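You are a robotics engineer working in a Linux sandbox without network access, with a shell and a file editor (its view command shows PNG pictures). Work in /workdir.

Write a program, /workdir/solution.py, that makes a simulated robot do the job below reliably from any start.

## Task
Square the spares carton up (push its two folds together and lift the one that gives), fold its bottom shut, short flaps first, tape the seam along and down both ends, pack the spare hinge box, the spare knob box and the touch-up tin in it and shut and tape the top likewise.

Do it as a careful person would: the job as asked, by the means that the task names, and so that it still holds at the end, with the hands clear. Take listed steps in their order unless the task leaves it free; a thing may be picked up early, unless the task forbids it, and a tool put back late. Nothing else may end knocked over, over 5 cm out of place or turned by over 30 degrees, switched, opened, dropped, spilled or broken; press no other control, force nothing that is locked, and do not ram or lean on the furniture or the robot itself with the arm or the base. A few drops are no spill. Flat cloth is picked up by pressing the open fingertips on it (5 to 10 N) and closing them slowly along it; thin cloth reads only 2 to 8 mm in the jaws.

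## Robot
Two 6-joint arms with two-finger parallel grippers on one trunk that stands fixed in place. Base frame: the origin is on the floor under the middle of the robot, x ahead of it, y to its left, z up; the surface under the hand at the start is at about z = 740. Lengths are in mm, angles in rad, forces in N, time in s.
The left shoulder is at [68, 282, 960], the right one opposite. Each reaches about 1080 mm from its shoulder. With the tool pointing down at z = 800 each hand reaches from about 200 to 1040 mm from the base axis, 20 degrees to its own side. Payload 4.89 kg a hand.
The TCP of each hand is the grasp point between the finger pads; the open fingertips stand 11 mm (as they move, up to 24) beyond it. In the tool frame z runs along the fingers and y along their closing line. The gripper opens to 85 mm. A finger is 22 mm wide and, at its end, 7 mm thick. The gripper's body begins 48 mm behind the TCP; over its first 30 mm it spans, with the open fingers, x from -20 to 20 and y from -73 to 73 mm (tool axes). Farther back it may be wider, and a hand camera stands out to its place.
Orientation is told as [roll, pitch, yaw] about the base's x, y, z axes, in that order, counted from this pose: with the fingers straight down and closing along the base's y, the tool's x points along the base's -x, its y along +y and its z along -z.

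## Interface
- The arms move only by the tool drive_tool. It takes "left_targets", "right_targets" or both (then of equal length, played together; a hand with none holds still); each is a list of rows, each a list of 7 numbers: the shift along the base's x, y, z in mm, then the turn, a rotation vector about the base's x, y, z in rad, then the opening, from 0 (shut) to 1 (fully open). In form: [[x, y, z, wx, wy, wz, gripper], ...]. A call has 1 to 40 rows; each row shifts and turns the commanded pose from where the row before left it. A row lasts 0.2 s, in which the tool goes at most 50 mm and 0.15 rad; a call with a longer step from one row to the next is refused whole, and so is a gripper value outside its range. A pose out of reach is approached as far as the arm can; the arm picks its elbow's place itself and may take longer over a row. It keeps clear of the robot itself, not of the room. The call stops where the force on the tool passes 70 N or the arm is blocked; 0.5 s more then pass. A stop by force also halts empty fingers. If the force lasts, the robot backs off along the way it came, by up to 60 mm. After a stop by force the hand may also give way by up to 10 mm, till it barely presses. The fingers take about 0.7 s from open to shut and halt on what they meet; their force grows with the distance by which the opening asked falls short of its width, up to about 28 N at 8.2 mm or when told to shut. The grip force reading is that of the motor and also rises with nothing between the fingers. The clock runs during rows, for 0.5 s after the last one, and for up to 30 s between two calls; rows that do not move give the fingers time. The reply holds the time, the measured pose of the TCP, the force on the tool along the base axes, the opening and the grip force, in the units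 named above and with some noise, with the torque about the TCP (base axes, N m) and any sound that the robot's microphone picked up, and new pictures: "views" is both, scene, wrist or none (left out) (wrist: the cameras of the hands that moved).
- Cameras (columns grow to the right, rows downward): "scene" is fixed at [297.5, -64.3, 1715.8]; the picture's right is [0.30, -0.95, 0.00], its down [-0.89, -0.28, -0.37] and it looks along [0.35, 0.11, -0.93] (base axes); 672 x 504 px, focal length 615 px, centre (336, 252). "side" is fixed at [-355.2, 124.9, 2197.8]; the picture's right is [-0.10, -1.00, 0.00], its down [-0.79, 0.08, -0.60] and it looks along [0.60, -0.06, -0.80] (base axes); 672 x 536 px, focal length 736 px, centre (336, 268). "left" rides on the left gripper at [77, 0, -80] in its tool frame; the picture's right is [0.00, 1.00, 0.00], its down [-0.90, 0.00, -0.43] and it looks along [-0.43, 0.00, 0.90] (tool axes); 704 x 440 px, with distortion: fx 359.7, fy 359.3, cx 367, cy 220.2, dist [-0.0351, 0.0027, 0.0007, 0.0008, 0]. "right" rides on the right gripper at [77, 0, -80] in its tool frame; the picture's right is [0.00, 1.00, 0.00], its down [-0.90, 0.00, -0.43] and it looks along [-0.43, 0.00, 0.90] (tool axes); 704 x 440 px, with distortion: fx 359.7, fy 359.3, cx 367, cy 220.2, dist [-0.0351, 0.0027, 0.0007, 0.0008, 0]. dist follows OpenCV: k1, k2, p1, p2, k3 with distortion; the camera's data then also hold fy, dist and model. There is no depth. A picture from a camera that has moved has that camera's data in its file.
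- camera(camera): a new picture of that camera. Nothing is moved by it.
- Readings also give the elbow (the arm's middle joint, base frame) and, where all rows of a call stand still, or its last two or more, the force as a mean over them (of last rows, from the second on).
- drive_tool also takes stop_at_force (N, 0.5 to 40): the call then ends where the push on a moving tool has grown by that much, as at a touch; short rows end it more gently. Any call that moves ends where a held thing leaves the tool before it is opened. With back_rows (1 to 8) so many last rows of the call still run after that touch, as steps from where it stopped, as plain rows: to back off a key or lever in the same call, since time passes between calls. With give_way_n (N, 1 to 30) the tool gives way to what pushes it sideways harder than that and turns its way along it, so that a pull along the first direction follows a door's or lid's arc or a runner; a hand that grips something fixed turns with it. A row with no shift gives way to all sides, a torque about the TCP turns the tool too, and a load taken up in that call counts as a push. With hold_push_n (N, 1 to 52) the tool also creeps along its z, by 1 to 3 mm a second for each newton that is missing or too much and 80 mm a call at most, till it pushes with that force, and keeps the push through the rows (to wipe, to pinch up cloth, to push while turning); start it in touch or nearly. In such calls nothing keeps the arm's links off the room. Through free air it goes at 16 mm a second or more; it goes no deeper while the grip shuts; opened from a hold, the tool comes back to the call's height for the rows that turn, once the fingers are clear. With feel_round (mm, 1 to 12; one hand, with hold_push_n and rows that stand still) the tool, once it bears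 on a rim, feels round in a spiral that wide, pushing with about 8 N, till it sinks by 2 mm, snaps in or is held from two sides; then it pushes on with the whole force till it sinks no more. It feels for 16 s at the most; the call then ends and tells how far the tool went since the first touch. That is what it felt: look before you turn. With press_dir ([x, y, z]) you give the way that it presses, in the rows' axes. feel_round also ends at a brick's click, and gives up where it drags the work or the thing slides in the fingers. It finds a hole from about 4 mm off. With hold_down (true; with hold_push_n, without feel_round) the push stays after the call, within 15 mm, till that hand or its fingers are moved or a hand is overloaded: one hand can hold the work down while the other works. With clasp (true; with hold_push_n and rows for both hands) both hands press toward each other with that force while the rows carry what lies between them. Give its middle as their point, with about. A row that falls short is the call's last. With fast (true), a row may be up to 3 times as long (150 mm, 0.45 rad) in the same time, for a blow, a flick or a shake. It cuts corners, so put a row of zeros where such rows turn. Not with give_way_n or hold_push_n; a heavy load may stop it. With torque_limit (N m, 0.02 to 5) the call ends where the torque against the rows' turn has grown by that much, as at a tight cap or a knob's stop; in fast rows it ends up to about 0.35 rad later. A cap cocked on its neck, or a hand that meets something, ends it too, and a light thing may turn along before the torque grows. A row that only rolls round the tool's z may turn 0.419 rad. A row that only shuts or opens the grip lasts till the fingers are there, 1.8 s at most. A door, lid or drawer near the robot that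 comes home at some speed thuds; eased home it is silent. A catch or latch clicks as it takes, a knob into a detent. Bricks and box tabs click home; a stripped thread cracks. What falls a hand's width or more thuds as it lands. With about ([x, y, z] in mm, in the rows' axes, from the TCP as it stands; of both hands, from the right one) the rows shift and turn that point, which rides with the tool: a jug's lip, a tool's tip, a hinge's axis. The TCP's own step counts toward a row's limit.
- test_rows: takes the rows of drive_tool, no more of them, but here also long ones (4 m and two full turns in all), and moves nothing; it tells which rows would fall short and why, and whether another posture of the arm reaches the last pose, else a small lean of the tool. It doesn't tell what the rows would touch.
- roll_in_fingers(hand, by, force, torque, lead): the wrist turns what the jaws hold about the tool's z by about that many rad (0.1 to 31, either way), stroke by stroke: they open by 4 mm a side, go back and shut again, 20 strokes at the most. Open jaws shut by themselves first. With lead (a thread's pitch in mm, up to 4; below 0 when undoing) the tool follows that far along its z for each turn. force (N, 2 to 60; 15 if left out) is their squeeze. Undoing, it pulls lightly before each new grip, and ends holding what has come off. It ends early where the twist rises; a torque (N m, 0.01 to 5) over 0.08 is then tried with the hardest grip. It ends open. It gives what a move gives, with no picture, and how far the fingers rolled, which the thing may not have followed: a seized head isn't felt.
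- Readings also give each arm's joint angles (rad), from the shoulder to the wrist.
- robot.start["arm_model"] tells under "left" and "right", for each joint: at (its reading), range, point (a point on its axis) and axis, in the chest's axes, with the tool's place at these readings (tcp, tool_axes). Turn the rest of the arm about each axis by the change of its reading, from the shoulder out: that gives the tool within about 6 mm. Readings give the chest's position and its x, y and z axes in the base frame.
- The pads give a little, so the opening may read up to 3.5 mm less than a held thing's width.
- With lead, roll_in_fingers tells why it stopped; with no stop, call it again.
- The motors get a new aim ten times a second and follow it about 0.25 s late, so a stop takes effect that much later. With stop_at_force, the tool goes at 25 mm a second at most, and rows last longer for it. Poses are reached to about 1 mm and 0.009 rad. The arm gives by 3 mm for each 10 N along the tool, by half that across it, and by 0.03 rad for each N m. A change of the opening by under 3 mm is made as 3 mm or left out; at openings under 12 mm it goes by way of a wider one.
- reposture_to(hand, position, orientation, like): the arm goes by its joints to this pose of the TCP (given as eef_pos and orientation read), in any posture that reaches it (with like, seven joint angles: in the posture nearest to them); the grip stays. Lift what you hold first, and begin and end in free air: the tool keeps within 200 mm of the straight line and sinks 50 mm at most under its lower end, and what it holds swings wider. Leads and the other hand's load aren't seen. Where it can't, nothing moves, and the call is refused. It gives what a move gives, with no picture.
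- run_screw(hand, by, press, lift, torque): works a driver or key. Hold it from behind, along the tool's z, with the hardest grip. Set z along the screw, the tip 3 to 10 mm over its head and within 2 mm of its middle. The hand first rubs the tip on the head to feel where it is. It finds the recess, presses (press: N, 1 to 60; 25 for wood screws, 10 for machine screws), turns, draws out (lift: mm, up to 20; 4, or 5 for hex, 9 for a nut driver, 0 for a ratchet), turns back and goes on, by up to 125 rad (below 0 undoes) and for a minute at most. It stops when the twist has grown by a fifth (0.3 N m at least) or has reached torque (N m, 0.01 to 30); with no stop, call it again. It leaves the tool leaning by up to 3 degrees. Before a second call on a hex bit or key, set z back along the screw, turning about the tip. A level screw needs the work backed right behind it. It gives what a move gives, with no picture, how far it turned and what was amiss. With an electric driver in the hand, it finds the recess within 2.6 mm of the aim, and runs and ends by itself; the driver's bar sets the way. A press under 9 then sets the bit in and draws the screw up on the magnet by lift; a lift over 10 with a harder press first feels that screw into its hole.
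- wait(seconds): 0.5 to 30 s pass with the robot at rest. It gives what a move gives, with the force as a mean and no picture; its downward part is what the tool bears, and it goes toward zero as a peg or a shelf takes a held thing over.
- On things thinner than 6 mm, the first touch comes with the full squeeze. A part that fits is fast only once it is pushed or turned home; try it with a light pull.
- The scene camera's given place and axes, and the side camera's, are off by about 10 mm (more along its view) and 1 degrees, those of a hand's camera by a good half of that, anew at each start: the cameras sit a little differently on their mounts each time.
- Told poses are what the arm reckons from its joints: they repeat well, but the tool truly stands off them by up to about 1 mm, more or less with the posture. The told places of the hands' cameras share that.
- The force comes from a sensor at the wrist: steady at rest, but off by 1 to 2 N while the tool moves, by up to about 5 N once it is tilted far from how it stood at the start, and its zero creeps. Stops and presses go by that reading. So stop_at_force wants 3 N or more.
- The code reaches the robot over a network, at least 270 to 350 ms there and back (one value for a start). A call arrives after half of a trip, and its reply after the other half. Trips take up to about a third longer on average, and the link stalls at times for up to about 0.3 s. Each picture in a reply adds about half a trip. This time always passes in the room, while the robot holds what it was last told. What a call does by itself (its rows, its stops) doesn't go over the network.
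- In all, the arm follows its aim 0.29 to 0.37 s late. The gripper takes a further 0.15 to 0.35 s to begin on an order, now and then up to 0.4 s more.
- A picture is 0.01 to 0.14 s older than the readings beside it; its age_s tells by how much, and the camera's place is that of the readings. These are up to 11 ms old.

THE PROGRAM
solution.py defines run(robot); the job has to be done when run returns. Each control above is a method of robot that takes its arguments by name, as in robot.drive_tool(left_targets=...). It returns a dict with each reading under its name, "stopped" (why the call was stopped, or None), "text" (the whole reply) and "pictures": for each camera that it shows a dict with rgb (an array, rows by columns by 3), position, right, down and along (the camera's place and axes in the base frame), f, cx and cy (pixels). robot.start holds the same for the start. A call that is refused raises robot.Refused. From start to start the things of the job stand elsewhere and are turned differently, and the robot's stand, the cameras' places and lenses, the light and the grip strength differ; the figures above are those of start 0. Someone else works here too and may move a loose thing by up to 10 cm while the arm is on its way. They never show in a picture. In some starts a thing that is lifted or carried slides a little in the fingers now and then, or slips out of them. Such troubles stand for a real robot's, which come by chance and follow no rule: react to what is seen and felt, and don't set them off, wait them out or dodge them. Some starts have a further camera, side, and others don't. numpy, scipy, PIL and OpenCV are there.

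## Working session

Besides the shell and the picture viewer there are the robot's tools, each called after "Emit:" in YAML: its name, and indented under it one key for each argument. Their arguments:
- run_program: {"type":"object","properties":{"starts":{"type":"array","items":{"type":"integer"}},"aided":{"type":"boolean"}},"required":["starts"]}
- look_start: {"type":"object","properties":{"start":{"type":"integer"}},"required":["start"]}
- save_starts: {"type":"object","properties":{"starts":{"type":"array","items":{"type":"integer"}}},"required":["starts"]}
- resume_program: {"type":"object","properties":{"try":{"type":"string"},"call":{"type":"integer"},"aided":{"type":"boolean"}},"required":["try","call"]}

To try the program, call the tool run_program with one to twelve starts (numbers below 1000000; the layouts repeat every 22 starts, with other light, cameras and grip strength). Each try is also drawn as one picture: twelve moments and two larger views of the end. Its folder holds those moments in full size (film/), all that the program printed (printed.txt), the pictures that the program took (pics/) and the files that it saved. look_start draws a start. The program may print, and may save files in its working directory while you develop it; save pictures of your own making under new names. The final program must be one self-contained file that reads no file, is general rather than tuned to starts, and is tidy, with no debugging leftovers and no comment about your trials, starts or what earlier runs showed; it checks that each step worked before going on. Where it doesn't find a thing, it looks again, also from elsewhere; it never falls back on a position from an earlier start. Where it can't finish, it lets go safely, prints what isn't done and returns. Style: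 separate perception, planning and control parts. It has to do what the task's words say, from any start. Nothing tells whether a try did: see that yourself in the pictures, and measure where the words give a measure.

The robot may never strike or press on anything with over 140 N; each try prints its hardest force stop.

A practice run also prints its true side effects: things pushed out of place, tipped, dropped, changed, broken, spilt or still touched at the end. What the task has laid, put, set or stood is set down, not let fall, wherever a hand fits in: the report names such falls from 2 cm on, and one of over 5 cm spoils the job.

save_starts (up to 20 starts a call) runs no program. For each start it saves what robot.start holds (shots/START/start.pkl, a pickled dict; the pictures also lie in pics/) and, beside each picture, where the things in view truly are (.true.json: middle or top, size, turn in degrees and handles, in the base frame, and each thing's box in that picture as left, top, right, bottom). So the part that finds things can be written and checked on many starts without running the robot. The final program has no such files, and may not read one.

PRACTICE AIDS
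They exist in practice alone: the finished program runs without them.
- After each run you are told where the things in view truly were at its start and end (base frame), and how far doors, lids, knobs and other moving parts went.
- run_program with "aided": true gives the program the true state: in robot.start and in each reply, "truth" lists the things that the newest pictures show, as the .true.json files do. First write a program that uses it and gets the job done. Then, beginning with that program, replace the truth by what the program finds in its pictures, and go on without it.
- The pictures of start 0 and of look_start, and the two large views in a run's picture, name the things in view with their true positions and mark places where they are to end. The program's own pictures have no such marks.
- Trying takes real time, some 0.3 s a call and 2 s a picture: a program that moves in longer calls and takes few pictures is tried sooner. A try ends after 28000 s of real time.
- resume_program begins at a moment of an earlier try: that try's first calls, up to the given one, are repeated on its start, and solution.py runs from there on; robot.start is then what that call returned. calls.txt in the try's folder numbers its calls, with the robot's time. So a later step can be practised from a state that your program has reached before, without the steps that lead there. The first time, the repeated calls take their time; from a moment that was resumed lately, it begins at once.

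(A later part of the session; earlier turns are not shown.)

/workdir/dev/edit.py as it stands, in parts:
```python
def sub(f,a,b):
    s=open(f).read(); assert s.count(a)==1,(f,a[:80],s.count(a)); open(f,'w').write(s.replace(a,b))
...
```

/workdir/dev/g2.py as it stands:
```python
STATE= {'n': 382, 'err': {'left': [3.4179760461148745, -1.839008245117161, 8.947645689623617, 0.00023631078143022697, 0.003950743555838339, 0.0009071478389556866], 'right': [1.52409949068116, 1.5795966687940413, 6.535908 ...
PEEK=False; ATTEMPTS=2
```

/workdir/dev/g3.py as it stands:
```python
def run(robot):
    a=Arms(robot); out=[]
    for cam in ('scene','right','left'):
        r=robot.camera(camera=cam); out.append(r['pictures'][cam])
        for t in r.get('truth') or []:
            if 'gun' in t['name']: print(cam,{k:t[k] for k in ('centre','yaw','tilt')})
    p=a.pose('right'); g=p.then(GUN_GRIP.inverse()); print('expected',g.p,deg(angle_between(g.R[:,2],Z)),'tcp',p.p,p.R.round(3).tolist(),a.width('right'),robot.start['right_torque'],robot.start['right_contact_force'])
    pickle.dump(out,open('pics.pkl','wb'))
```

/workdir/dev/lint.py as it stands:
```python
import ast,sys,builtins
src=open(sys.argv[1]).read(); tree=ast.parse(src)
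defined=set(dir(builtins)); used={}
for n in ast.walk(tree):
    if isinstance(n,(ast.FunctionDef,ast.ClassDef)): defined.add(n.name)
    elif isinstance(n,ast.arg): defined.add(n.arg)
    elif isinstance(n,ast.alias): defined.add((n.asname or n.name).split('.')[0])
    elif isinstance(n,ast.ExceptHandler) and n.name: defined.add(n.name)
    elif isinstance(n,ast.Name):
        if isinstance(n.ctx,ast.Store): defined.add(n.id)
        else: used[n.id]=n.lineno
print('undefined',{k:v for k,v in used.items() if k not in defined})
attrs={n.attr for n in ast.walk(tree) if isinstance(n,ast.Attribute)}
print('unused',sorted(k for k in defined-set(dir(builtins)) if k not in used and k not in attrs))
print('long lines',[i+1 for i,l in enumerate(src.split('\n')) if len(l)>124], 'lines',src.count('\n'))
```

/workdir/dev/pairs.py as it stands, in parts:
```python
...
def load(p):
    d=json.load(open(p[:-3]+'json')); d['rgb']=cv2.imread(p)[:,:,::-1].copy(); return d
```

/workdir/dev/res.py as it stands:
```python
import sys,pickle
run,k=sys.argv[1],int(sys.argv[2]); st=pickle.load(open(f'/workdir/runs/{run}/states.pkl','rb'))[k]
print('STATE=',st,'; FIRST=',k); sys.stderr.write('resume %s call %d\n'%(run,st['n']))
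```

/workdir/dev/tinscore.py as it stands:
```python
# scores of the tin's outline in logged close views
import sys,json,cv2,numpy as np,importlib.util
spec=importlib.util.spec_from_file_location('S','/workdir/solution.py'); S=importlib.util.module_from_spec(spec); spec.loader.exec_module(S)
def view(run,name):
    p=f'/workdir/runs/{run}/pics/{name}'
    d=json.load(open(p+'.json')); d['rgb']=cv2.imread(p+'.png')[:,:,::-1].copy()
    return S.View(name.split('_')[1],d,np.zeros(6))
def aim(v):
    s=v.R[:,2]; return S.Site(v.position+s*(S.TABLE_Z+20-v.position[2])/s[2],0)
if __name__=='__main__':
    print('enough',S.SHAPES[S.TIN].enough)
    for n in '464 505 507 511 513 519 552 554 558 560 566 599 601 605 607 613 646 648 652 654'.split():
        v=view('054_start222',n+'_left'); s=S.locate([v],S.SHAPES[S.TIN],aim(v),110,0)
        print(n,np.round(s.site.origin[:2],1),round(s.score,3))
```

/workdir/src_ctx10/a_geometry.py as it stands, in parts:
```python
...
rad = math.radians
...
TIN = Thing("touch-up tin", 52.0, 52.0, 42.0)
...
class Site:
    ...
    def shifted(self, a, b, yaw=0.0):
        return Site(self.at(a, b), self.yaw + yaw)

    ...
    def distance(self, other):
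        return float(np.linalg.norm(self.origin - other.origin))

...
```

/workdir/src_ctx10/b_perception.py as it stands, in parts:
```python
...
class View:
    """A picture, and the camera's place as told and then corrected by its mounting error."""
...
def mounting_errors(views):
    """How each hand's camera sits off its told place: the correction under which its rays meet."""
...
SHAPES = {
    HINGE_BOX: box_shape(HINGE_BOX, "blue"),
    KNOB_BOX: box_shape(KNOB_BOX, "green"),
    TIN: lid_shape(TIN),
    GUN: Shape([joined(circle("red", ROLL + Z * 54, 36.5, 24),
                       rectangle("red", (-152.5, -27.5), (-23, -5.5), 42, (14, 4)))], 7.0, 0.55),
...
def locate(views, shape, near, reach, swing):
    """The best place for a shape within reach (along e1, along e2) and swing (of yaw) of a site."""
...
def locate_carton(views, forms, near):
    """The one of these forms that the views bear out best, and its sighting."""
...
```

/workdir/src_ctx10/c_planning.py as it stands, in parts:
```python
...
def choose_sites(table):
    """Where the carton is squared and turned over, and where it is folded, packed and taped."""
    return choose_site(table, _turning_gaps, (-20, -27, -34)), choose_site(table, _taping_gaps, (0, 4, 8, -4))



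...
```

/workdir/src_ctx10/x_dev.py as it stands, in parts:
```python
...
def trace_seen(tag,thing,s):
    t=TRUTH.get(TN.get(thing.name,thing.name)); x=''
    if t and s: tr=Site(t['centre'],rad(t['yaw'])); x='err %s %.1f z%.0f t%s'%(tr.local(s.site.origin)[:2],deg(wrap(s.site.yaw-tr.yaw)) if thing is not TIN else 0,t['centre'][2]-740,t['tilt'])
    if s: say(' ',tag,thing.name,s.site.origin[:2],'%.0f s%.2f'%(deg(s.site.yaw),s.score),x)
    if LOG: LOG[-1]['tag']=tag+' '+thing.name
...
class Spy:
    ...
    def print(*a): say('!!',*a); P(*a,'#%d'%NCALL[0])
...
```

```bash
cd /workdir && python3 - <<'E'
import pickle,numpy as np
R=pickle.load(open('v/tinstat.pkl','rb'))
for r in R:
    if r[0].endswith('222') and 500<int(r[1][:3])<660: print(r[1],round(r[2],2),np.round(r[3],1),r[5])
low=[r for r in R if r[2]<.47 and not r[0].endswith('222')]
print(len(low),'weak fits elsewhere; of them 38..54 mm from the view axis point:',sum(38<r[4]<54 for r in low))
E
grep -n "def choose_grasp" -A22 solution.py; grep -n "def grip_item" -A28 solution.py; grep -n "def distance" -A3 solution.py; cat dev/edit.py; cat b.sh; sed -n 70,140p src/x_dev.py; ls runs/050_start189; cat runs/050_start189/printed.txt | tail -40 | cut -c1-220
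```

```text
505_left 0.74 [615.3  56.4] 910.7
507_left 0.43 [615.4  57.4] 909.1
511_left 0.72 [615.7  56.6] 909.6
513_left 0.31 [614.5  57.8] 909.6
519_left 0.42 [615.5  58. ] 910.8
552_left 0.72 [615.7  56.8] 909.8
554_left 0.48 [615.2  58.2] 909.8
558_left 0.77 [615.7  56.6] 909.5
560_left 0.46 [615.2  57.2] 910.1
566_left 0.27 [623.1  57.8] 908.9
599_left 0.7 [615.9  56.9] 909.4
601_left 0.42 [615.3  57.3] 909.9
605_left 0.72 [615.7  56.5] 910.0
607_left 0.44 [615.3  57.8] 911.3
613_left 0.32 [614.8  59.1] 910.0
646_left 0.7 [615.7  56.9] 910.2
648_left 0.46 [615.5  57.6] 909.6
652_left 0.76 [615.5  56.6] 910.0
654_left 0.47 [615.3  57.3] 910.3
211 weak fits elsewhere; of them 38..54 mm from the view axis point: 11
1331:def choose_grasp(item, site, blocks, hand_now):
1332-    """The way round to take an item that leaves the hand most room for the least turning, and that room."""
1333-    yaws = np.arange(12) * math.pi / 6 if item is TIN else (site.yaw, site.yaw + math.pi)
1334-
1335-    def room(place):
1336-        grasp = item_grasp_pose(place, item).opened(item_opening(item))
1337-        return min(25, *(pose_clearance({"left": grasp.moved(Z * height)}, blocks) for height in (0, HOVER)))
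1338-
1339-    def turning(place):
1340-        return np.linalg.norm(turn_between(hand_now.R, item_grasp_pose(place, item).R))
1341-
1342-    place = max((Site(site.origin, yaw) for yaw in yaws), key=lambda place: room(place) - turning(place))
1343-    return place, room(place)
1344-
1345-
1346-def packing_place(site, item):
1347-    """Where an item lies in the carton, and how high its foot is.
1348-
1349-    All lie across the middle, the small box on the large one, where the short flaps swing past them.
1350-    """
1351-    across, yaw, foot = {HINGE_BOX: (-31.5, 90, BOARD), KNOB_BOX: (-31.5, 90, BOARD + HINGE_BOX.height),
1352-                         TIN: (53, -90, BOARD)}[item]
1353-    return site.shifted(0, across, rad(yaw)), foot
2007:def grip_item(arms, item, place):
2008-    """Grips an item from the hand's place over it."""
2009-    grasp = item_grasp_pose(place, item)
2010-    arms.move({"left": grasp.moved(Z * 40)}, step=20)
2011-    come_in(arms, {"left": grasp})
2012-    arms.grip("left", (item.width - 5) / 85)
2013-    if abs(arms.width("left") - item.width + 1) > 3:
2014-        arms.grip("left", item_opening(item))
2015-        raise Trouble(f"the {item.name} is not between the fingers")
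2016-
2017-
2018-def put_item(arms, item, place):
2019-    """Sets the held item down on the table and leaves the hand over it."""
2020-    grasp = item_grasp_pose(place, item)
2021-    arms.carry("left", grasp.moved(Z * CARRY_HEIGHT))
2022-    if not arms.lower("left", grasp, 30):
2023-        arms.shift("left", Z * 30, step=10)
2024-        raise Trouble(f"the {item.name} did not come down on the table")
2025-    arms.let_go("left", (item.width + 9) / 85)
2026-    arms.move({"left": grasp.moved(Z * HOVER)}, step=25, settle=2)
2027-
2028-
2029-def pack_item(arms, item, way_over, way_down):
2030-    """Sets the held item down in the carton and leaves the hand a little over it."""
2031-    arms.carry("left", *way_over)
2032-    if arms.move({"left": way_down[0]}, step=5, touch=6) or not arms.lower("left", way_down[1], 30):
2033-        way_up = [pose for pose in (way_down[0], way_over[-1]) if pose.p[2] > arms.aim["left"].p[2]]
2034-        arms.move([{"left": pose} for pose in way_up], step=20)
2035-        raise Trouble(f"the {item.name} met something on its way into the carton")
181:    def distance(self, other):
182-        return float(np.linalg.norm(self.origin - other.origin))
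183-
184-    def is_near(self, other, distance, degrees):
def sub(f,a,b):
    s=open(f).read(); assert s.count(a)==1,(f,a[:80],s.count(a)); open(f,'w').write(s.replace(a,b))
def between(f,a,z,b):
    s=open(f).read(); assert s.count(a)==1,(f,a,s.count(a)); i=s.index(a); j=s.index(z,i+1) if z else len(s); open(f,'w').write(s[:i]+b+s[j:])
G,P,C,J,B,XD=['/workdir/src/'+n+'.py' for n in ('a_geometry','c_planning','d_control','e_job','b_perception','x_dev')]
#!/bin/bash
cd /workdir; cat src/a_geometry.py src/b_perception.py src/c_planning.py src/d_control.py src/e_job.py "$@" > solution.py; python3 -m py_compile solution.py
    if d.get('form'): sc.carton_form=globals()[d['form']]; sc.carton_forms=(sc.carton_form,); j.arms.blocks[CARTON]=carton_block(sc.places[CARTON],sc.carton_form)
    for t in (*ITEMS,GUN):
        if t.name in d.get('packed',()): sc.note_packed(t)
        if t.name in d.get('lost',()): sc.lost[t]=d['lost'][t.name] and np.array(d['lost'][t.name])
    j.gun_home,j.gun_left_at,j.carton_opened=U(d['home']),U(d['left']),d['opened']
def run(robot):
    note(robot.start); t0=time.time(); job=JOB[0]=Job(Spy(robot)); states={}; global print; P=print
    def print(*a): say('!!',*a); P(*a,'#%d'%NCALL[0])
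    if STATE: set_state(job,STATE)
    steps=list(job.steps())
    try:
        for index,(name,step) in enumerate(steps):
            if not FIRST<=index<=LAST: continue
            if index: states[index]=get_state(job)
            say('STEP',index,name,'#%d t%.0f real%.0f'%(NCALL[0],job.arms.reply['time_s'],time.time()-t0))
            if not job.attempt(name,step): P('GAVE UP at',index,name); break
            if index==0:
                say('errors',job.scout.eyes.errors['left']*(1,1,1,1e3,1e3,1e3),job.scout.eyes.errors['right']*(1,1,1,1e3,1e3,1e3))
                t=TRUTH.get('red tape gun'); say('table',job.scout.table.origin[:2],'%.1f'%deg(job.scout.table.yaw),t and job.scout.table.local(t['centre']),'A',job.turning_site.origin[:2],'%.0f'%deg(job.turning_site.yaw),'B',job.taping_site.origin[:2],'%.0f'%deg(job.taping_site.yaw))
        else: P('DONE')
    except Exception: P(traceback.format_exc()[-900:])
    finally:
        print=P; P('calls',NCALL[0],'real %.0f'%(time.time()-t0)); open('out.txt','w').write('\n'.join(OUT)+'\n'); pickle.dump(LOG,open('log.pkl','wb')); pickle.dump(states,open('states.pkl','wb'))
def trace_hand(b,hand):
    a=JOB[0] and JOB[0].arms; g=hand.then(GUN_GRIP.inverse()); t=[t for t in LASTTRUTH if 'gun' in t['name']]
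    say('    in hand #%d'%NCALL[0],b,t and (t[0]['centre']-g.p)@g.R,t and '%.0f'%(t[0]['tilt']-deg(angle_between(g.R[:,2],Z))),a and a.reply['right_torque'],a and a.width('right'))
    if LOG: LOG[-1].update(tag='in hand',hand=(hand.p,hand.R))
def trace_drag(thing,way): say('  drag',thing.name,way and (way[2].p-way[1].p)@JOB[0].scout.table.R)
def trace_leaflet(site,score):
    t=TRUTH.get('carton leaflet'); LEAF[:]=[pack_site(site)]; say('leaflet',JOB[0].scout.table.local(site.origin)[:2],'s%.2f'%score,t and site.local(t['centre'])[:2],t and '%.1f'%(t['yaw']-deg(site.yaw)))
LEAF=[None]
calls.txt
film
film.png
log.pkl
out.txt
pics
printed.txt
solution.py
states.pkl
Trouble in the step 'clear the working space': the touch-up tin is not between the fingers. #57
Trouble in the step 'tape its top': a held thing left the fingers. #429
Trouble in the step 'tape its top': a fallen thing is not under the fingers. #524
Trouble in the step 'tape its top': a fallen thing is not under the fingers. #540
Trouble in the step 'tape its top': a fallen thing is not under the fingers. #556
Trouble in the step 'tape its top': a fallen thing is not under the fingers. #572
Trouble in the step 'tape its top': the tape gun lies where the hand cannot take it. #686
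GAVE UP at 14 tape its top
calls 686 real 2499
```

```bash
cd /workdir && cp -r src src_ctx11 && grep -n "def look_closely" -A10 src/*.py; grep -n "STEP 14" -A40 runs/050_start189/out.txt | cut -c1-230 | head -60; python3 dev/res.py 050_start189 14; sed -n 460,506p runs/054_start222/calls.txt | tr '\n' ';'; cat dev/final.py
```

```text
src/e_job.py:219:    def look_closely(self, thing, near):
src/e_job.py-220-        """The site of a thing that lies flat under its hand's camera, or None."""
src/e_job.py-221-        site, score = sighting = locate([self.eyes.view(thing.hand)], SHAPES[thing], near, 110, SWINGS[thing])
src/e_job.py-222-        trace_seen("close", thing, sighting)
src/e_job.py-223-        if score < SHAPES[thing].enough:
src/e_job.py-224-            return None
src/e_job.py-225-        self.note(thing, site)
src/e_job.py-226-        return site
src/e_job.py-227-
src/e_job.py-228-    def sees_packed(self, item):
src/e_job.py-229-        """Whether the left hand's camera, from over the item's place in the carton, shows it standing there."""
165:STEP 14 tape its top #413 t1152 real1591
166-  close tape gun [1046.5 -394. ] 55 s0.80 err [1.9 0.7] 0.3 z29 t0
167-  gun #418 |l F[ 0.5 -0.9  0.8] w85.2 |r F[-1.3 -0.5  0. ] w22.8 
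168-  carton UPRIGHT_FOLDED #421 [-1.   0.1] 0.3 s0.88 true [ 2.1 87.1 52. ] y0.1 t90 btf=42 fbf=90 ftf=43 lbf=90 ltf=90 lw=90 rtf=88
169-  seam held -0.1 #426 |l F[ 2.   0.6 18.7] w69.1 |r F[-0.6 -0.1 -4.7] w22.8 
170-    in hand #428 (array([-5.,  2.]), np.float32(0.45)) [-1.7  0.7 -0.4] -0 [-0.22, 0.01, 0.0] 22.8
171-    STOP #429 stopped in row 35 (right hand): the held thing left the tool; the commanded pose is now the measured one [539.9  -4.5 865.6] [ 839.5 -222.8 1000.1] 68.4 0.0 t1211
172-    HEARD #429 thud, thud
173-!! Trouble in the step 'tape its top': a held thing left the fingers.
174-  carton UPRIGHT_SHUT #433 [-1.4  0.5] 0.3 s0.85 true [ 1.2 87.1 52. ] y-0.2 t90 bbf=90 btf=53 fbf=90 ftf=53 lbf=90 ltf=90 lw=90 rbf=90 rtf=88
175-  inspect tape gun #442 table [759.9 187.   26.3] up [0.07, -0.02, -1.0] yaw-68 foot0 s0.22 err [-1.   1.9 -0.7] truetilt 176 yaw -69.0
176-  inspect tape gun #450 table [886.4 109.4 293.3] up [0.76, -0.54, 0.36] yaw-169 foot178 s0.00 err [  27.6 -147.3  266.3] truetilt 175 yaw -70.0
177-  inspect tape gun #458 table [761.4 201.4  28.4] up [0.06, -0.08, -1.0] yaw-70 foot0 s0.29 err [-3.8  0.1  0.4] truetilt 174 yaw -72.0
178-  inspect tape gun #466 table [609.9 292.7 109.6] up [0.74, -0.63, -0.23] yaw118 foot0 s0.13 err [-51.5 167.8  82.6] truetilt 176 yaw -73.0
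179-  inspect tape gun #474 table [824.8 280.4 229.4] up [-0.96, 0.29, -0.01] yaw-39 foot67 s0.00 err [ 87.9   4.2 202.4] truetilt 174 yaw -73.0
180-  rough tape gun #504 table [771.2 239.2  25.8] up [0.07, 0.02, -1.0] yaw-78 foot0 s0.38 err [-1.1 -3.1 -1.2] truetilt 176 yaw -77.0
181-  inspect tape gun #512 table [628.2 375.2  59.1] up [0.21, 0.97, 0.14] yaw103 foot0 s0.22 err [-26.2 183.2  32.1] truetilt 175 yaw -80.0
182-  inspect tape gun #520 table [645.2 399.2  35.1] up [0.08, 0.36, -0.93] yaw101 foot0 s0.49 err [ -2.2 184.2   8.1] truetilt 176 yaw -81.0
183-  no rescue; flat None
184-  drag tape gun [ -49.7 -120.1    0. ]
185-!! Trouble in the step 'tape its top': a fallen thing is not under the fingers.
186-  carton UPRIGHT_SHUT #527 [-0.1  0.5] -0.1 s0.85 true [ 1.1 86.6 52. ] y-0.1 t90 bbf=90 btf=53 fbf=90 ftf=53 lbf=90 ltf=90 lw=90 rtf=88
187-  inspect tape gun #536 table [646.6 409.7  36.5] up [0.1, 0.42, -0.9] yaw103 foot0 s0.59 err [ -6.8 183.6   9.5] truetilt 176 yaw -78.0
188-  no rescue; flat None
189-  drag tape gun [ -49.7 -120.1    0. ]
190-!! Trouble in the step 'tape its top': a fallen thing is not under the fingers.
191-  carton UPRIGHT_SHUT #543 [ 0.5 -0.2] -0.1 s0.85 true [ 0.5 86.8 52. ] y0.0 t90 bbf=90 btf=53 fbf=90 ftf=53 lbf=90 ltf=90 lw=90 rtf=88
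192-  inspect tape gun #552 table [636.2 409.2  37.6] up [0.11, 0.42, -0.9] yaw108 foot0 s0.52 err [-25.5 183.6   9.6] truetilt 174 yaw -73.0
193-  no rescue; flat None
194-  drag tape gun [ -49.7 -120.1    0. ]
195-!! Trouble in the step 'tape its top': a fallen thing is not under the fingers.
196-  carton UPRIGHT_SHUT #559 [-0.1  0.1] 0.0 s0.85 true [ 0.6 86.8 52. ] y0.0 t90 bbf=90 btf=53 fbf=90 ftf=53 lbf=90 ltf=90 lw=90 rtf=88
197-  inspect tape gun #568 table [626.9 406.5  38.4] up [0.11, 0.4, -0.91] yaw114 foot0 s0.52 err [-42.  180.3  11.4] truetilt 175 yaw -68.0
198-  no rescue; flat None
199-  drag tape gun [ -49.7 -120.1    0. ]
200-!! Trouble in the step 'tape its top': a fallen thing is not under the fingers.
201-  carton UPRIGHT_SHUT #575 [-0.  0.] -0.0 s0.85 true [ 0.6 86.7 52. ] y0.1 t90 bbf=90 btf=53 fbf=90 ftf=53 lbf=90 ltf=90 lw=90 rtf=88
202-  inspect tape gun #584 table [624.9 405.8  28.7] up [0.09, 0.12, -0.99] yaw118 foot0 s0.51 err [-52.  172.2   1.7] truetilt 176 yaw -63.0
203-  no rescue; flat None
204-  drag tape gun [ -49.7 -120.1    0. ]
205-  pressed -23.7 #596 |l F[ 0.2 -0.4  0.1] w85.2 |r F[ 0.4 -0.8  4.3] w16.3 
STATE= {'n': 413, 'leaf': ([997.5797150857088, 51.24263735730308], -0.7857979598469433), 'err': {'left': [3.428188304674109, -0.009458923479210051, 2.8572615788226745, 0.0065586127939316775, -0.007594671804796699, -0.005995480519849649], 'right': [-3.3786320346999204, -0.3576894642230566, 11.445988249191931, -0.006525924355436961, 0.009333146863095191, 0.012172374271137425]}, 'table': ([319.1718390329596, 35.68371006591932], -0.7848187341530908), 'A': ([602.0636702260186, -49.00520210230856], -1.2560576321915597), 'B': ([602.0636702260186, -49.00520210230856], -0.6451923939935444), 'places': {'carton': ([600.7409126450348, -48.79106999211257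], -0.6358499113792648), 'tape gun': ([1045.223071488993, -396.10152171154704], 0.9650785972305798), 'spare hinge box': ([582.5248013763825, -73.30490914282316], 0.9326606526087633), 'spare knob box': ([582.0145172283311, -73.78823442562074], 0.9323445970244966), 'touch-up tin': ([630.8398189517831, -5.63632517953647], -2.2014669345296616)}, 'home': ([1046.9437080746022, -395.84490858892207], 0.9651318477000874), 'left': ([1045.223071488993, -396.10152171154704], 0.9650785972305798), 'opened': True, 'packed': ['touch-up tin', 'spare knob box', 'spare hinge box'], 'form': 'UPRIGHT_FOLDED', 'lost': {}, 'g': {'left': 1.0, 'right': 1.0}} ; FIRST= 14
460 1323.1 s drive_tool;461 1323.5 s camera;462 1333.0 s drive_tool;463 1334.9 s drive_tool;464 1335.2 s camera;465 1345.5 s drive_tool;466 1347.3 s drive_tool;467 1347.7 s camera;468 1354.7 s drive_tool;469 1355.0 s camera;470 1360.8 s drive_tool;471 1368.7 s drive_tool;472 1369.0 s camera;473 1375.9 s drive_tool;474 1376.2 s camera;475 1384.7 s drive_tool;476 1390.5 s drive_tool;477 1390.9 s camera;478 1397.3 s drive_tool;479 1397.7 s camera;480 1401.5 s drive_tool;481 1401.8 s camera;482 1405.4 s drive_tool;483 1405.8 s camera;484 1417.7 s drive_tool;485 1418.1 s camera;486 1422.5 s drive_tool;487 1422.8 s camera;488 1432.0 s drive_tool;489 1433.3 s drive_tool;490 1433.6 s camera;491 1437.4 s drive_tool;492 1437.8 s camera;493 1452.0 s drive_tool;494 1452.4 s camera;495 1452.9 s camera;496 1461.7 s drive_tool;497 1468.0 s drive_tool;498 1468.3 s camera;499 1471.2 s drive_tool;500 1471.5 s camera;501 1476.5 s drive_tool;502 1476.8 s camera;503 1482.4 s drive_tool;504 1482.7 s camera;505 1485.5 s drive_tool;506 1485.9 s camera;import re
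s=''.join(open(f'/workdir/src/{n}.py').read() for n in 'a_geometry b_perception c_planning d_control e_job'.split())
s=''.join(l for l in s.splitlines(True) if not re.match(r'\s*(trace\w*|note_roll)\(',l))
s=s.replace('site, score = sighting = ','site, score = ')
s=re.sub(r'\n+(# ={80,}\n#.*\n# ={80,}\n)',lambda m:'\n\n\n'+m.group(1),s).replace('import Rotation\n\n\n#','import Rotation\n\n#')
open('/workdir/solution.py','w').write(s.rstrip()+'\n'); compile(s,'s','exec')resume 050_start189 call 413
```

```bash
cd /workdir && python3 - <<'E'
exec(open('dev/edit.py').read())
sub(J,'''        trace_seen("close", thing, sighting)
        if score < SHAPES[thing].enough:
            return None
''','''        trace_seen("close", thing, sighting)
        confirms = thing is TIN and site.distance(near) < 5  # its lid shows only faintly where it mirrors card
        if score < SHAPES[thing].enough * (0.6 if confirms else 1.0):
            return None
''')
import pickle
st=pickle.load(open('runs/050_start189/states.pkl','rb'))[14]
st.update(n=433,left=None,lost={'tape gun':[839.5,-222.8,1000.1]}); del st['places']['tape gun']
open('dev/g2.py','w').write(f'STATE={st}; FIRST=14\n')
E
sed -n 426,436p runs/050_start189/calls.txt; ./b.sh src/x_dev.py dev/g2.py && echo built
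```

```text
426 1198.3 s drive_tool
427 1202.3 s drive_tool
428 1202.7 s camera
429 1211.3 s drive_tool
430 1214.5 s drive_tool
431 1216.6 s drive_tool
432 1219.2 s drive_tool
433 1219.5 s camera
434 1225.6 s drive_tool
435 1230.6 s drive_tool
436 1231.0 s camera
built
```

Emit:
resume_program:
  try: "050_start189"
  call: 433
  aided: true

```text
start 189: the program ran to its end; ended at 1800 s after 196 calls; force stops 0; side effects: none; picture: runs/055_start189/film.png
truly, at the start (base frame, mm): spares carton middle [732.0, -95.0, 742.0], turned -45.0 degrees; spare hinge box middle [470.0, -30.0, 760.0], turned 130.0 degrees; spares carton inside top [700.0, -127.0, 828.0], turned -45.0 degrees; spare knob box middle [610.0, 214.0, 760.0], turned -135.0 degrees; touch-up tin middle [599.0, 45.0, 761.0], turned -177.0 degrees; spares carton left bottom flap middle [643.0, -134.0, 749.0], turned to 0.0 degrees (shut 90.0, open 0.0); spares carton front bottom flap middle [666.0, -162.0, 742.0], turned to 0.0 degrees (shut 90.0, open 0.0); spares carton left wall middle [707.0, -71.0, 749.0], turned to 2.0 degrees (shut 90.0, open 0.0); spares carton back bottom flap middle [786.0, -282.0, 752.0], turned to 0.0 degrees (shut 90.0, open 0.0); spares carton back wall middle [852.0, -216.0, 752.0], turned to 178.0 degrees (shut 90.0, open 0.0); spares carton left top flap middle [771.0, -7.0, 749.0], turned to 0.0 degrees (shut 90.0, open 0.0); spares carton front top flap middle [798.0, -29.0, 742.0], turned to 0.0 degrees (shut 90.0, open 0.0); spares carton back top flap middle [918.0, -149.0, 752.0], turned to 0.0 degrees (shut 90.0, open 0.0)
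truly, at the end (base frame, mm): spares carton middle [652.0, 23.0, 792.0], turned -36.0 degrees; spare hinge box middle [580.0, -75.0, 763.0], turned 55.0 degrees; spares carton inside top [601.0, -48.0, 748.0], turned -36.0 degrees; spare knob box middle [581.0, -73.0, 803.0], turned 54.0 degrees; touch-up tin middle [628.0, -5.0, 764.0], turned -107.0 degrees
truly, parts that move: spares carton left bottom flap turns from 90 (shut) to 0 (open) degrees: 0 at the start, 0 to 162.3 on the way, 89.7 at the end; spares carton front bottom flap turns from 90 (shut) to 0 (open) degrees: 0 at the start, 0 to 90.3 on the way, 90 at the end; spares carton left wall turns from 90 (shut) to 0 (open) degrees: 2 at the start, 2 to 128.5 on the way, 89.5 at the end; spares carton back bottom flap turns from 90 (shut) to 0 (open) degrees: 0 at the start, 0 to 90.3 on the way, 90 at the end; spares carton back wall turns from 90 (shut) to 0 (open) degrees: 178 at the start, 51.5 to 178 on the way, 90.5 at the end; spares carton left top flap turns from 90 (shut) to 0 (open) degrees: 0 at the start, 0 to 165.6 on the way, 90 at the end; spares carton front top flap turns from 90 (shut) to 0 (open) degrees: 0 at the start, 0 to 90.3 on the way, 90.3 at the end; spares carton back top flap turns from 90 (shut) to 0 (open) degrees: 0 at the start, 0 to 90.3 on the way, 90.2 at the end
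DONE
calls 629 real 665
```

```bash
cd /workdir; cut -c1-210 runs/055_start189/out.txt | grep -v "^    roll" | head -60; python3 dev/final.py && python3 dev/lint.py solution.py; diff solution.py solution_052.py
```

```text
STEP 14 tape its top #433 t1220 real0
  carton UPRIGHT_FOLDED #435 [-3.1  0.7] 0.9 s0.74 true [ 2.2 86.9 52. ] y-0.5 t90 bbf=90 btf=53 fbf=90 ftf=53 lbf=90 ltf=90 lw=90 rbf=90 rtf=88
  inspect tape gun #444 table [761.1 186.8  25.4] up [0.03, 0.01, -1.0] yaw-68 foot0 s0.62 err [-0.4  1.  -1.6] truetilt 176 yaw -69.0
  inspect tape gun #452 table [763.3 197.2  25.8] up [0.06, 0.03, -1.0] yaw-70 foot0 s0.54 err [-0.4 -0.3 -1.2] truetilt 174 yaw -71.0
  no rescue; flat None
  drag tape gun [-91.9 -91.9   0. ]
  pressed 0.2 #458 |l F[ 0.6 -1.   0.6] w85.2 |r F[-1.7 -0.9  7.5] w17.6 
  dragged 0.7 #459 |l F[ 0.7 -0.7  0.8] w85.2 |r F[0.1 0.8 0.6] w17.2 
  inspect tape gun #468 table [733.2 194.4  25.9] up [0.07, 0.02, -1.0] yaw-46 foot0 s0.58 err [ 1.3  2.1 -1.1] truetilt 176 yaw -46.0
  inspect tape gun #476 table [733.4 194.5  25.9] up [0.07, 0.02, -1.0] yaw-46 foot0 s0.57 err [ 1.5  2.  -1.1] truetilt 176 yaw -46.0
  rescue tape gun grip [-86.  -16.5  -6. ] z [0.56, 0.0, 0.83] lean38 w23 to [819.9 209.   88.4] up [-0.77, -0.64, 0.0] lean65
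  rescue grip False 23.3 #479 |l F[ 0.2 -0.6  0. ] w85.2 |r F[-0.2 -0.1  2.5] w22.1 
  put True 3.7 #483 |l F[ 0.2 -0.8  0.4] w85.2 |r F[-1.7  0.1 -1.2] w22.1 
  inspect tape gun #495 table [807.5 221.2  88.2] up [-0.75, -0.66, 0.01] yaw32 foot0 s0.50 err [-0.2  0.6  1.2] truetilt 90 yaw 32.0
  inspect tape gun #503 table [807.2 220.7  88.2] up [-0.76, -0.65, 0.0] yaw32 foot0 s0.50 err [-0.8  0.3  1.2] truetilt 90 yaw 32.0
  rescue tape gun grip [-56.  -16.5   0. ] z [0.71, 0.0, -0.71] lean58 w23 to [819.9 209.   29. ] up [0.0, -0.0, 1.0] lean45
  rescue grip False 23.3 #506 |l F[-0.  -0.6 -0.3] w85.2 |r F[ 0.4 -0.2  2.6] w22.1 
  put True 0.1 #510 |l F[ 0.3 -0.4  0.1] w85.2 |r F[ 0.1 -0.3 -1.4] w22.1 
  inspect tape gun #521 table [819.1 209.9  28.9] up [0.01, -0.01, 1.0] yaw56 foot0 s0.59 err [ 0.1  0.4 -0.1] truetilt 0 yaw 56.0
  carton UPRIGHT_SHUT #524 [ 1.  -0.2] -0.5 s0.78 true [ 0.4 87.1 52. ] y0.1 t90 bbf=90 btf=53 fbf=90 ftf=53 lbf=90 ltf=90 lw=90 rbf=90 rtf=88
    tape the right end [6 5 5 6 5 5 6 7]
    tape the top [59  9 21 42 39 37 46 42 38 35 42 64 41 43 16 43 46 45 45 40 37 16  8 16]
    tape the left end [7 5 4 4 5 3 3 3]
    tape the right end [11  9  8  8  8  8  8  8]
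    tape the top [59  9 21 42 41 37 46 42 38 46 44 64 41 44 16 43 46 49 50 48 47 32 14 16]
    tape the left end [ 7  5  4  4  5  3  3 12]
  close tape gun [1047.4 -393.2] 56 s0.80 err [1.7 0.7] -0.2 z29 t0
  gun #532 |l F[ 0.1 -0.8 -0.4] w85.2 |r F[0.4 0.4 4.1] w23.2 
  carton UPRIGHT_SHUT #535 [-0.3  0.5] 0.1 s0.83 true [ 0.9 86.6 52. ] y-0.1 t90 btf=53 fbf=90 ftf=53 lbf=90 ltf=90 lw=90 rtf=88
  seam held -0.3 #540 |l F[ 3.1  0.7 18.4] w69.6 |r F[ 0.2 -0.3 -4.6] w23.2 
    in hand #542 (array([-4. ,  1.5]), np.float32(0.46)) [-1.  -0.  -0.7] -0 [-0.21, 0.05, 0.0] 23.2
    in hand #545 (array([-3. , -0.5]), np.float32(0.47)) [-0.9  0.3 -0.3] 0 [-0.11, -0.18, -0.09] 23.2
  top #570 |l F[ 0.3  0.7 18.8] w69.1 |r F[-0.1  0.7  2. ] w22.8 
    STOP #571 stopped in row 3 (left hand): the held thing left the tool; the commanded pose is now the measured one [539.3  -2.6 885. ] [ 747.6 -154.4 1005.4] 67.2 22.8 t1651
  side held #578 |l F[-2.6 -2.  14.2] w12.8 |r F[-1.4  0.4 -4. ] w22.8 
  cut -4 snap #613 |l F[-1.1 -1.9 13.9] w12.8 |r F[-5.6 -0.1 -3.6] w22.8 
    in hand #618 (array([-3., -1.]), np.float32(0.38)) [-0.7 -0.4 -0.2] 0 [0.36, 0.2, 0.09] 22.8
  put True 1.1 #622 |l F[-0.2 -1.1  0.4] w12.8 |r F[ 0.3 -0.3 -1.8] w22.8 
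  close tape gun [1046.7 -396.2] 55 s0.73 err [-0.3  0.1] -0.1 z29 t0
  carton UPRIGHT_SHUT #628 [ 0.4 -0.5] -0.1 s0.76 true [ 1.1 87.7 52. ] y0.1 t90 bbf=90 btf=90 fbf=90 ftf=90 lbf=90 ltf=90 lw=90 rtf=90
    tape the right end [70 70 69 69 69 69 67 65]
    tape the top [79 76 80 80 74 75 76 74 75 73 72 70 70 71 74 76 77 73 71 70 68 68 70 44]
    tape the left end [71 71 68 67 66 65 63 64]
    tape the right end [70 70 69 69 69 69 67 65]
    tape the top [79 76 80 80 74 75 76 74 75 73 72 70 70 71 74 76 77 73 71 70 68 68 70 44]
    tape the left end [71 71 68 67 66 65 63 64]
STEP 15 take the hands clear #628 t1789 real659
undefined {}
unused ['_', '__init__', 'run']
long lines [] lines 2832
2474,2475c2474
<         confirms = thing is TIN and site.distance(near) < 5  # its lid shows only faintly where it mirrors card
<         if score < SHAPES[thing].enough * (0.6 if confirms else 1.0):
---
>         if score < SHAPES[thing].enough:
```

View /workdir/runs/055_start189/film.png

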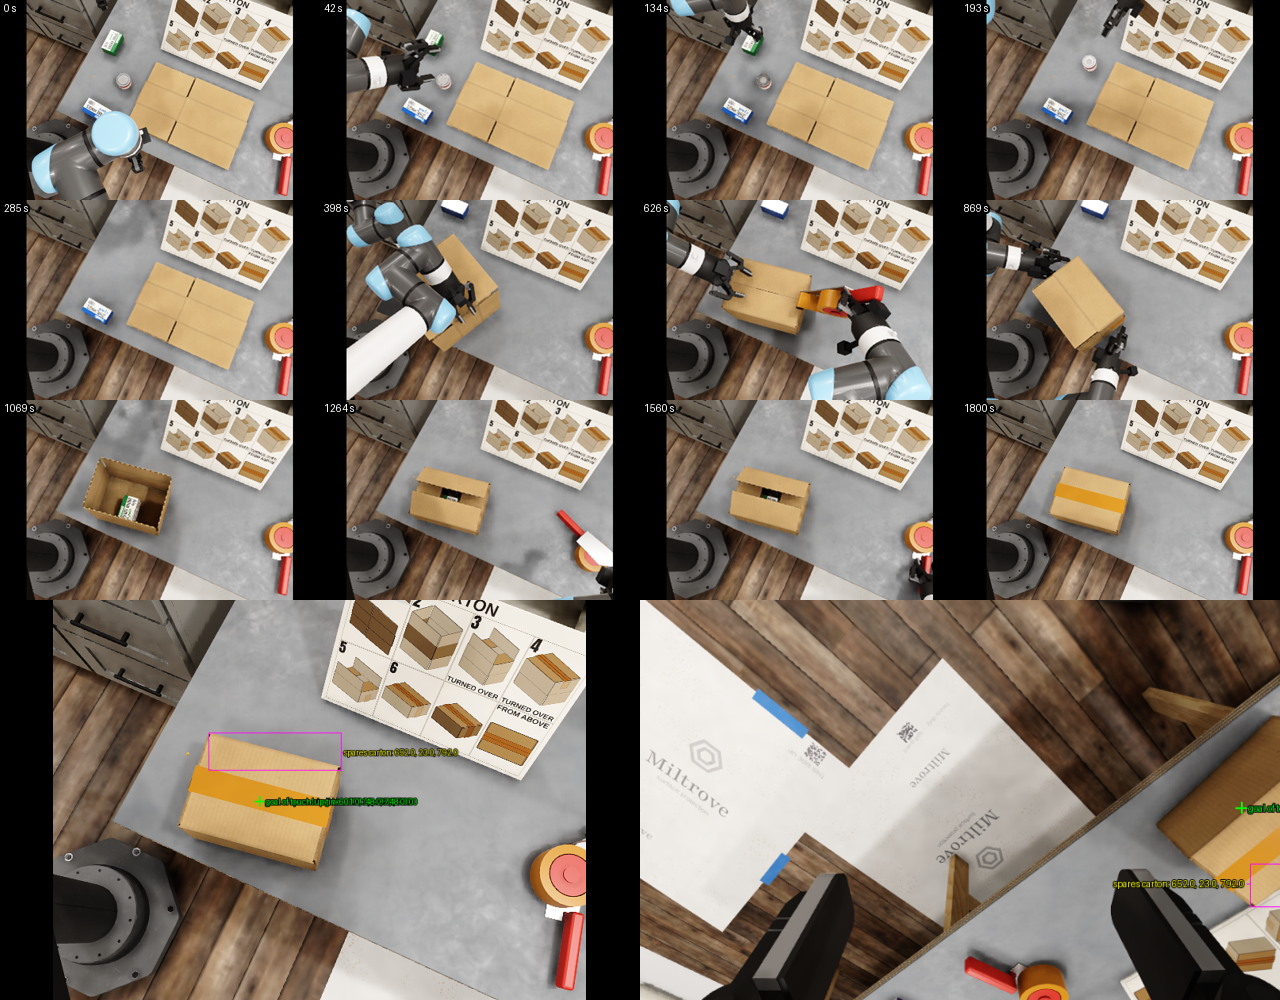

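```bash
cd /workdir && python3 - <<'E'
import sys; sys.path.insert(0,'/workdir/dev')
from tinscore import *
run='054_start222'
names='009_left 012_left 015_left 018_left 020_left 023_left 026_left 028_left 031_left 036_right 038_right 041_right 044_right 046_right 049_right'.split()
vs=[view(run,n) for n in names]; err=S.mounting_errors(vs); fix=lambda v:S.View(v.camera,v.picture,err[v.camera]); vs=[fix(v) for v in vs]
t=S.locate([vs[0]],S.TABLE_SHAPE,S.AHEAD,250,S.rad(12)).site; t,sc=S.locate([vs[0]],S.TABLE_SHAPE,t,40,S.rad(3))
leaf,ls=S.locate(vs[1:],S.LEAFLET_SHAPE,t.shifted(450,480),(80,60),S.rad(10)); A,B=S.choose_sites(t)
f,c=S.locate_carton([fix(view(run,n)) for n in ('548_left','549_right')],(S.UPRIGHT_OPEN,),B)
P=lambda s:(s.origin[:2].tolist(),float(s.yaw))
st=dict(n=495,leaf=P(leaf),err={k:v.tolist() for k,v in err.items()},table=P(t),A=P(A),B=P(B),places={'carton':P(c.site),'touch-up tin':([615.5,56.5],0.)},home=None,left=None,opened=True,packed=['spare hinge box','spare knob box'],form='UPRIGHT_OPEN',lost={})
print(sc,ls,c.score,st); open('dev/g3.py','w').write(f'STATE={st}; FIRST=12; LAST=12\n')
E
./b.sh src/x_dev.py dev/g3.py && echo built
```

```text
0.5015110373497009 0.40421614050865173 0.6322881579399109 {'n': 495, 'leaf': ([945.9026158707202, 22.449244214377142], -0.7123556257316959), 'err': {'left': [0.6645452496101222, 1.3806589407282799, -7.85380721256618, 0.01585463791901715, -0.009222562731684585, -0.00031507670301489805], 'right': [-0.5305047741260129, 4.11950249959177, -4.367486084993997, 0.0013751834718696823, 0.0034135424679334805, -0.0008096541235884711]}, 'table': ([283.84287128073765, -3.3745398778511797], -0.7617791652486492), 'A': ([568.6106466377045, -81.52384645343194], -1.2330180632871182), 'B': ([597.5550130011127, -109.13224473766421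], -0.8315923353284224), 'places': {'carton': ([593.1851367056819, -111.21210818091316], -0.6437205967152568), 'touch-up tin': ([615.5, 56.5], 0.0)}, 'home': None, 'left': None, 'opened': True, 'packed': ['spare hinge box', 'spare knob box'], 'form': 'UPRIGHT_OPEN', 'lost': {}}
built
```

Emit:
resume_program:
  try: "054_start222"
  call: 495

```text
start 222: the program ran to its end; ended at 1532 s after 31 calls; force stops 0; side effects: none; picture: runs/056_start222/film.png
truly, at the start (base frame, mm): spares carton middle [687.0, -130.0, 742.0], turned -31.0 degrees; spare hinge box middle [523.0, -9.0, 760.0], turned -38.0 degrees; spares carton inside top [664.0, -168.0, 828.0], turned -31.0 degrees; spare knob box middle [616.0, 71.0, 760.0], turned 77.0 degrees; touch-up tin middle [519.0, 134.0, 761.0], turned -81.0 degrees; spares carton left bottom flap middle [611.0, -189.0, 749.0], turned to 0.0 degrees (shut 90.0, open 0.0); spares carton front bottom flap middle [639.0, -210.0, 742.0], turned to 0.0 degrees (shut 90.0, open 0.0); spares carton left wall middle [657.0, -112.0, 749.0], turned to 2.0 degrees (shut 90.0, open 0.0); spares carton back bottom flap middle [784.0, -299.0, 752.0], turned to 0.0 degrees (shut 90.0, open 0.0); spares carton left top flap middle [704.0, -35.0, 749.0], turned to 0.0 degrees (shut 90.0, open 0.0); spares carton right bottom flap middle [816.0, -313.0, 745.0], turned to -0.0 degrees (shut 90.0, open 0.0); spares carton back wall middle [832.0, -218.0, 752.0], turned to 178.0 degrees (shut 90.0, open 0.0); spares carton front top flap middle [736.0, -50.0, 742.0], turned to 0.0 degrees (shut 90.0, open 0.0); spares carton right wall middle [863.0, -237.0, 745.0], turned to 2.0 degrees (shut 90.0, open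 0.0)
truly, at the end (base frame, mm): spares carton middle [664.0, -50.0, 792.0], turned -48.0 degrees; spare hinge box middle [574.0, -128.0, 764.0], turned -138.0 degrees; spares carton inside top [599.0, -108.0, 748.0], turned -48.0 degrees; spare knob box middle [574.0, -127.0, 804.0], turned 42.0 degrees; touch-up tin middle [636.0, -70.0, 765.0], turned 128.0 degrees; spares carton front top flap middle [663.0, -51.0, 886.0], turned to 1.0 degrees (shut 90.0, open 0.0); spares carton left top flap middle [519.0, -17.0, 882.0], turned to -0.0 degrees (shut 90.0, open 0.0); spares carton right top flap middle [681.0, -199.0, 882.0], turned to 0.0 degrees (shut 90.0, open 0.0); spares carton back top flap middle [536.0, -166.0, 886.0], turned to 1.0 degrees (shut 90.0, open 0.0); spares carton front bottom flap middle [632.0, -79.0, 742.0], turned to 90.1 degrees (shut 90.0, open 0.0); spares carton left wall middle [519.0, -17.0, 792.0], turned to 89.2 degrees (shut 90.0, open 0.0); spares carton right wall middle [681.0, -200.0, 792.0], turned to 89.2 degrees (shut 90.0, open 0.0); spares carton back wall middle [535.0, -167.0, 792.0], turned to 90.8 degrees (shut 90.0, open 0.0); spares carton left bottom flap middle [548.0, -49.0, 746.0], turned to 89.8 degrees (shut 90.0, open 0.0); spares carton right bottom flap middle [652.0, -168.0, 746.0], turned to 89.8 degrees (shut 90.0, open 0.0); spares carton back bottom flap middle [568.0, -138.0, 742.0], turned to 90.1 degrees (shut 90.0, open 0.0)
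truly, parts that move: spares carton left bottom flap turns from 90 (shut) to 0 (open) degrees: 0 at the start, 0 to 163 on the way, 89.8 at the end; spares carton front bottom flap turns from 90 (shut) to 0 (open) degrees: 0 at the start, 0 to 90.3 on the way, 90.1 at the end; spares carton left wall turns from 90 (shut) to 0 (open) degrees: 2 at the start, 2 to 128 on the way, 89.2 at the end; spares carton back bottom flap turns from 90 (shut) to 0 (open) degrees: 0 at the start, 0 to 90.3 on the way, 90.1 at the end; spares carton left top flap turns from 90 (shut) to 0 (open) degrees: 0 at the start, 0 to 0 on the way, -0 at the end; spares carton right bottom flap turns from 90 (shut) to 0 (open) degrees: -0 at the start, -0 to 165.7 on the way, 89.8 at the end; spares carton back wall turns from 90 (shut) to 0 (open) degrees: 178 at the start, 52 to 178 on the way, 90.8 at the end; spares carton front top flap turns from 90 (shut) to 0 (open) degrees: 0 at the start, 0 to 1.5 on the way, 1 at the end
DONE
calls 526 real 71
```

```bash
cd /workdir && python3 dev/final.py && python3 dev/lint.py solution.py; diff solution.py solution_052.py; cut -c1-200 runs/056_start222/out.txt
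```

```text
undefined {}
unused ['_', '__init__', 'run']
long lines [] lines 2832
2474,2475c2474
<         confirms = thing is TIN and site.distance(near) < 5  # its lid shows only faintly where it mirrors card
<         if score < SHAPES[thing].enough * (0.6 if confirms else 1.0):
---
>         if score < SHAPES[thing].enough:
STEP 12 pack the touch-up tin #495 t1453 real0
  carton UPRIGHT_OPEN #498 [ 0.2 -0.5] 0.1 s0.64 
  clasp 4 #504 |l F[-10.8   1.1   1.6] w68.8 |r F[11.8  0.9 -1.3] w68.5 
  over #506 |l F[-9.3  3.6 -2.8] w68.5 |r F[11.4 -0.6 -1.3] w68.5 
  down True 54.5 #507 |l F[-3.4  2.5 -0.5] w68.5 |r F[3.2 1.2 0.5] w68.5 
  carton UPRIGHT_OPEN #512 [-1.8  0.3] -0.3 s0.68 
  close touch-up tin [615.2  57.7] 0 s0.55 
  grip #518 |l F[ 1.2 -0.3  0.2] w52.1 |r F[0.3 0.4 0.6] w85.2 
  put True 0.2 #523 |l F[-1.4 -0.9  0.8] w52.1 |r F[0.1 0.1 0.7] w85.2 
  packed touch-up tin [637.  -69.4] -138 s0.76 
```

```bash
cd /workdir && echo "STATE['B']=STATE['places']['carton']" >> dev/g3.py && ./b.sh src/x_dev.py dev/g3.py && echo built
```

```text
built
```

Emit:
resume_program:
  try: "054_start222"
  call: 495

```text
start 222: the program ran to its end; ended at 1507 s after 17 calls; force stops 0; side effects: none; picture: runs/057_start222/film.png
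truly, at the start (base frame, mm): spares carton middle [687.0, -130.0, 742.0], turned -31.0 degrees; spare hinge box middle [523.0, -9.0, 760.0], turned -38.0 degrees; spares carton inside top [664.0, -168.0, 828.0], turned -31.0 degrees; spare knob box middle [616.0, 71.0, 760.0], turned 77.0 degrees; touch-up tin middle [519.0, 134.0, 761.0], turned -81.0 degrees; spares carton left bottom flap middle [611.0, -189.0, 749.0], turned to 0.0 degrees (shut 90.0, open 0.0); spares carton front bottom flap middle [639.0, -210.0, 742.0], turned to 0.0 degrees (shut 90.0, open 0.0); spares carton left wall middle [657.0, -112.0, 749.0], turned to 2.0 degrees (shut 90.0, open 0.0); spares carton back bottom flap middle [784.0, -299.0, 752.0], turned to 0.0 degrees (shut 90.0, open 0.0); spares carton left top flap middle [704.0, -35.0, 749.0], turned to 0.0 degrees (shut 90.0, open 0.0); spares carton right bottom flap middle [816.0, -313.0, 745.0], turned to -0.0 degrees (shut 90.0, open 0.0); spares carton back wall middle [832.0, -218.0, 752.0], turned to 178.0 degrees (shut 90.0, open 0.0); spares carton front top flap middle [736.0, -50.0, 742.0], turned to 0.0 degrees (shut 90.0, open 0.0); spares carton right wall middle [863.0, -237.0, 745.0], turned to 2.0 degrees (shut 90.0, open 0.0)
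truly, at the end (base frame, mm): spares carton middle [649.0, -43.0, 792.0], turned -37.0 degrees; spare hinge box middle [575.0, -136.0, 764.0], turned -127.0 degrees; spare knob box middle [575.0, -136.0, 804.0], turned 53.0 degrees; touch-up tin middle [627.0, -70.0, 765.0], turned 139.0 degrees; spares carton front top flap middle [648.0, -43.0, 886.0], turned to 1.0 degrees (shut 90.0, open 0.0); spares carton left top flap middle [500.0, -38.0, 882.0], turned to -0.0 degrees (shut 90.0, open 0.0); spares carton right top flap middle [694.0, -186.0, 882.0], turned to 0.0 degrees (shut 90.0, open 0.0); spares carton back top flap middle [545.0, -181.0, 886.0], turned to 1.0 degrees (shut 90.0, open 0.0); spares carton front bottom flap middle [622.0, -77.0, 742.0], turned to 90.1 degrees (shut 90.0, open 0.0); spares carton left wall middle [500.0, -38.0, 792.0], turned to 89.2 degrees (shut 90.0, open 0.0); spares carton right wall middle [694.0, -186.0, 792.0], turned to 89.2 degrees (shut 90.0, open 0.0); spares carton back wall middle [545.0, -182.0, 792.0], turned to 90.8 degrees (shut 90.0, open 0.0); spares carton left bottom flap middle [535.0, -64.0, 746.0], turned to 89.9 degrees (shut 90.0, open 0.0); spares carton right bottom flap middle [659.0, -160.0, 746.0], turned to 89.9 degrees (shut 90.0, open 0.0); spares carton back bottom flap middle [571.0, -148.0, 742.0], turned to 90.1 degrees (shut 90.0, open 0.0); carton leaflet middle [946.0, 19.0, 873.0], turned -41.0 degrees
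truly, parts that move: spares carton left bottom flap turns from 90 (shut) to 0 (open) degrees: 0 at the start, 0 to 89.9 on the way, 89.9 at the end; spares carton front bottom flap turns from 90 (shut) to 0 (open) degrees: 0 at the start, 0 to 90.1 on the way, 90.1 at the end; spares carton left wall turns from 90 (shut) to 0 (open) degrees: 2 at the start, 2 to 89.2 on the way, 89.2 at the end; spares carton back bottom flap turns from 90 (shut) to 0 (open) degrees: 0 at the start, 0 to 90.1 on the way, 90.1 at the end; spares carton left top flap turns from 90 (shut) to 0 (open) degrees: 0 at the start, 0 to 0 on the way, -0 at the end; spares carton right bottom flap turns from 90 (shut) to 0 (open) degrees: -0 at the start, -0 to 89.9 on the way, 89.9 at the end; spares carton back wall turns from 90 (shut) to 0 (open) degrees: 178 at the start, 90.8 to 178 on the way, 90.8 at the end; spares carton front top flap turns from 90 (shut) to 0 (open) degrees: 0 at the start, 0 to 1 on the way, 1 at the end
DONE
calls 512 real 46
```

```bash
cd /workdir && python3 dev/final.py && python3 dev/lint.py solution.py; diff solution.py solution_052.py; cut -c1-200 runs/057_start222/out.txt
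```

```text
undefined {}
unused ['_', '__init__', 'run']
long lines [] lines 2832
2474,2475c2474
<         confirms = thing is TIN and site.distance(near) < 5  # its lid shows only faintly where it mirrors card
<         if score < SHAPES[thing].enough * (0.6 if confirms else 1.0):
---
>         if score < SHAPES[thing].enough:
STEP 12 pack the touch-up tin #495 t1453 real0
  carton UPRIGHT_OPEN #498 [0.3 0. ] 0.1 s0.65 
  close touch-up tin [615.5  57.5] 0 s0.33 
  grip #504 |l F[ 0.9 -0.1  0.4] w52.1 |r F[ 0.4 -0.1  0.8] w85.2 
  put True 0.3 #509 |l F[-2.2  1.2  0.9] w52.1 |r F[ 0.1 -0.1  0.6] w85.2 
  packed touch-up tin [628.  -70.1] -127 s0.51 
```

```bash
cd /workdir && cp solution.py solution_058.py && grep -c "trace\|pickle\|open(" solution.py; awk 'length>120' solution.py | wc -l; grep -n -i "truth\|start[0-9]\|trial\|earlier run" solution.py
```

```text
0
0
```

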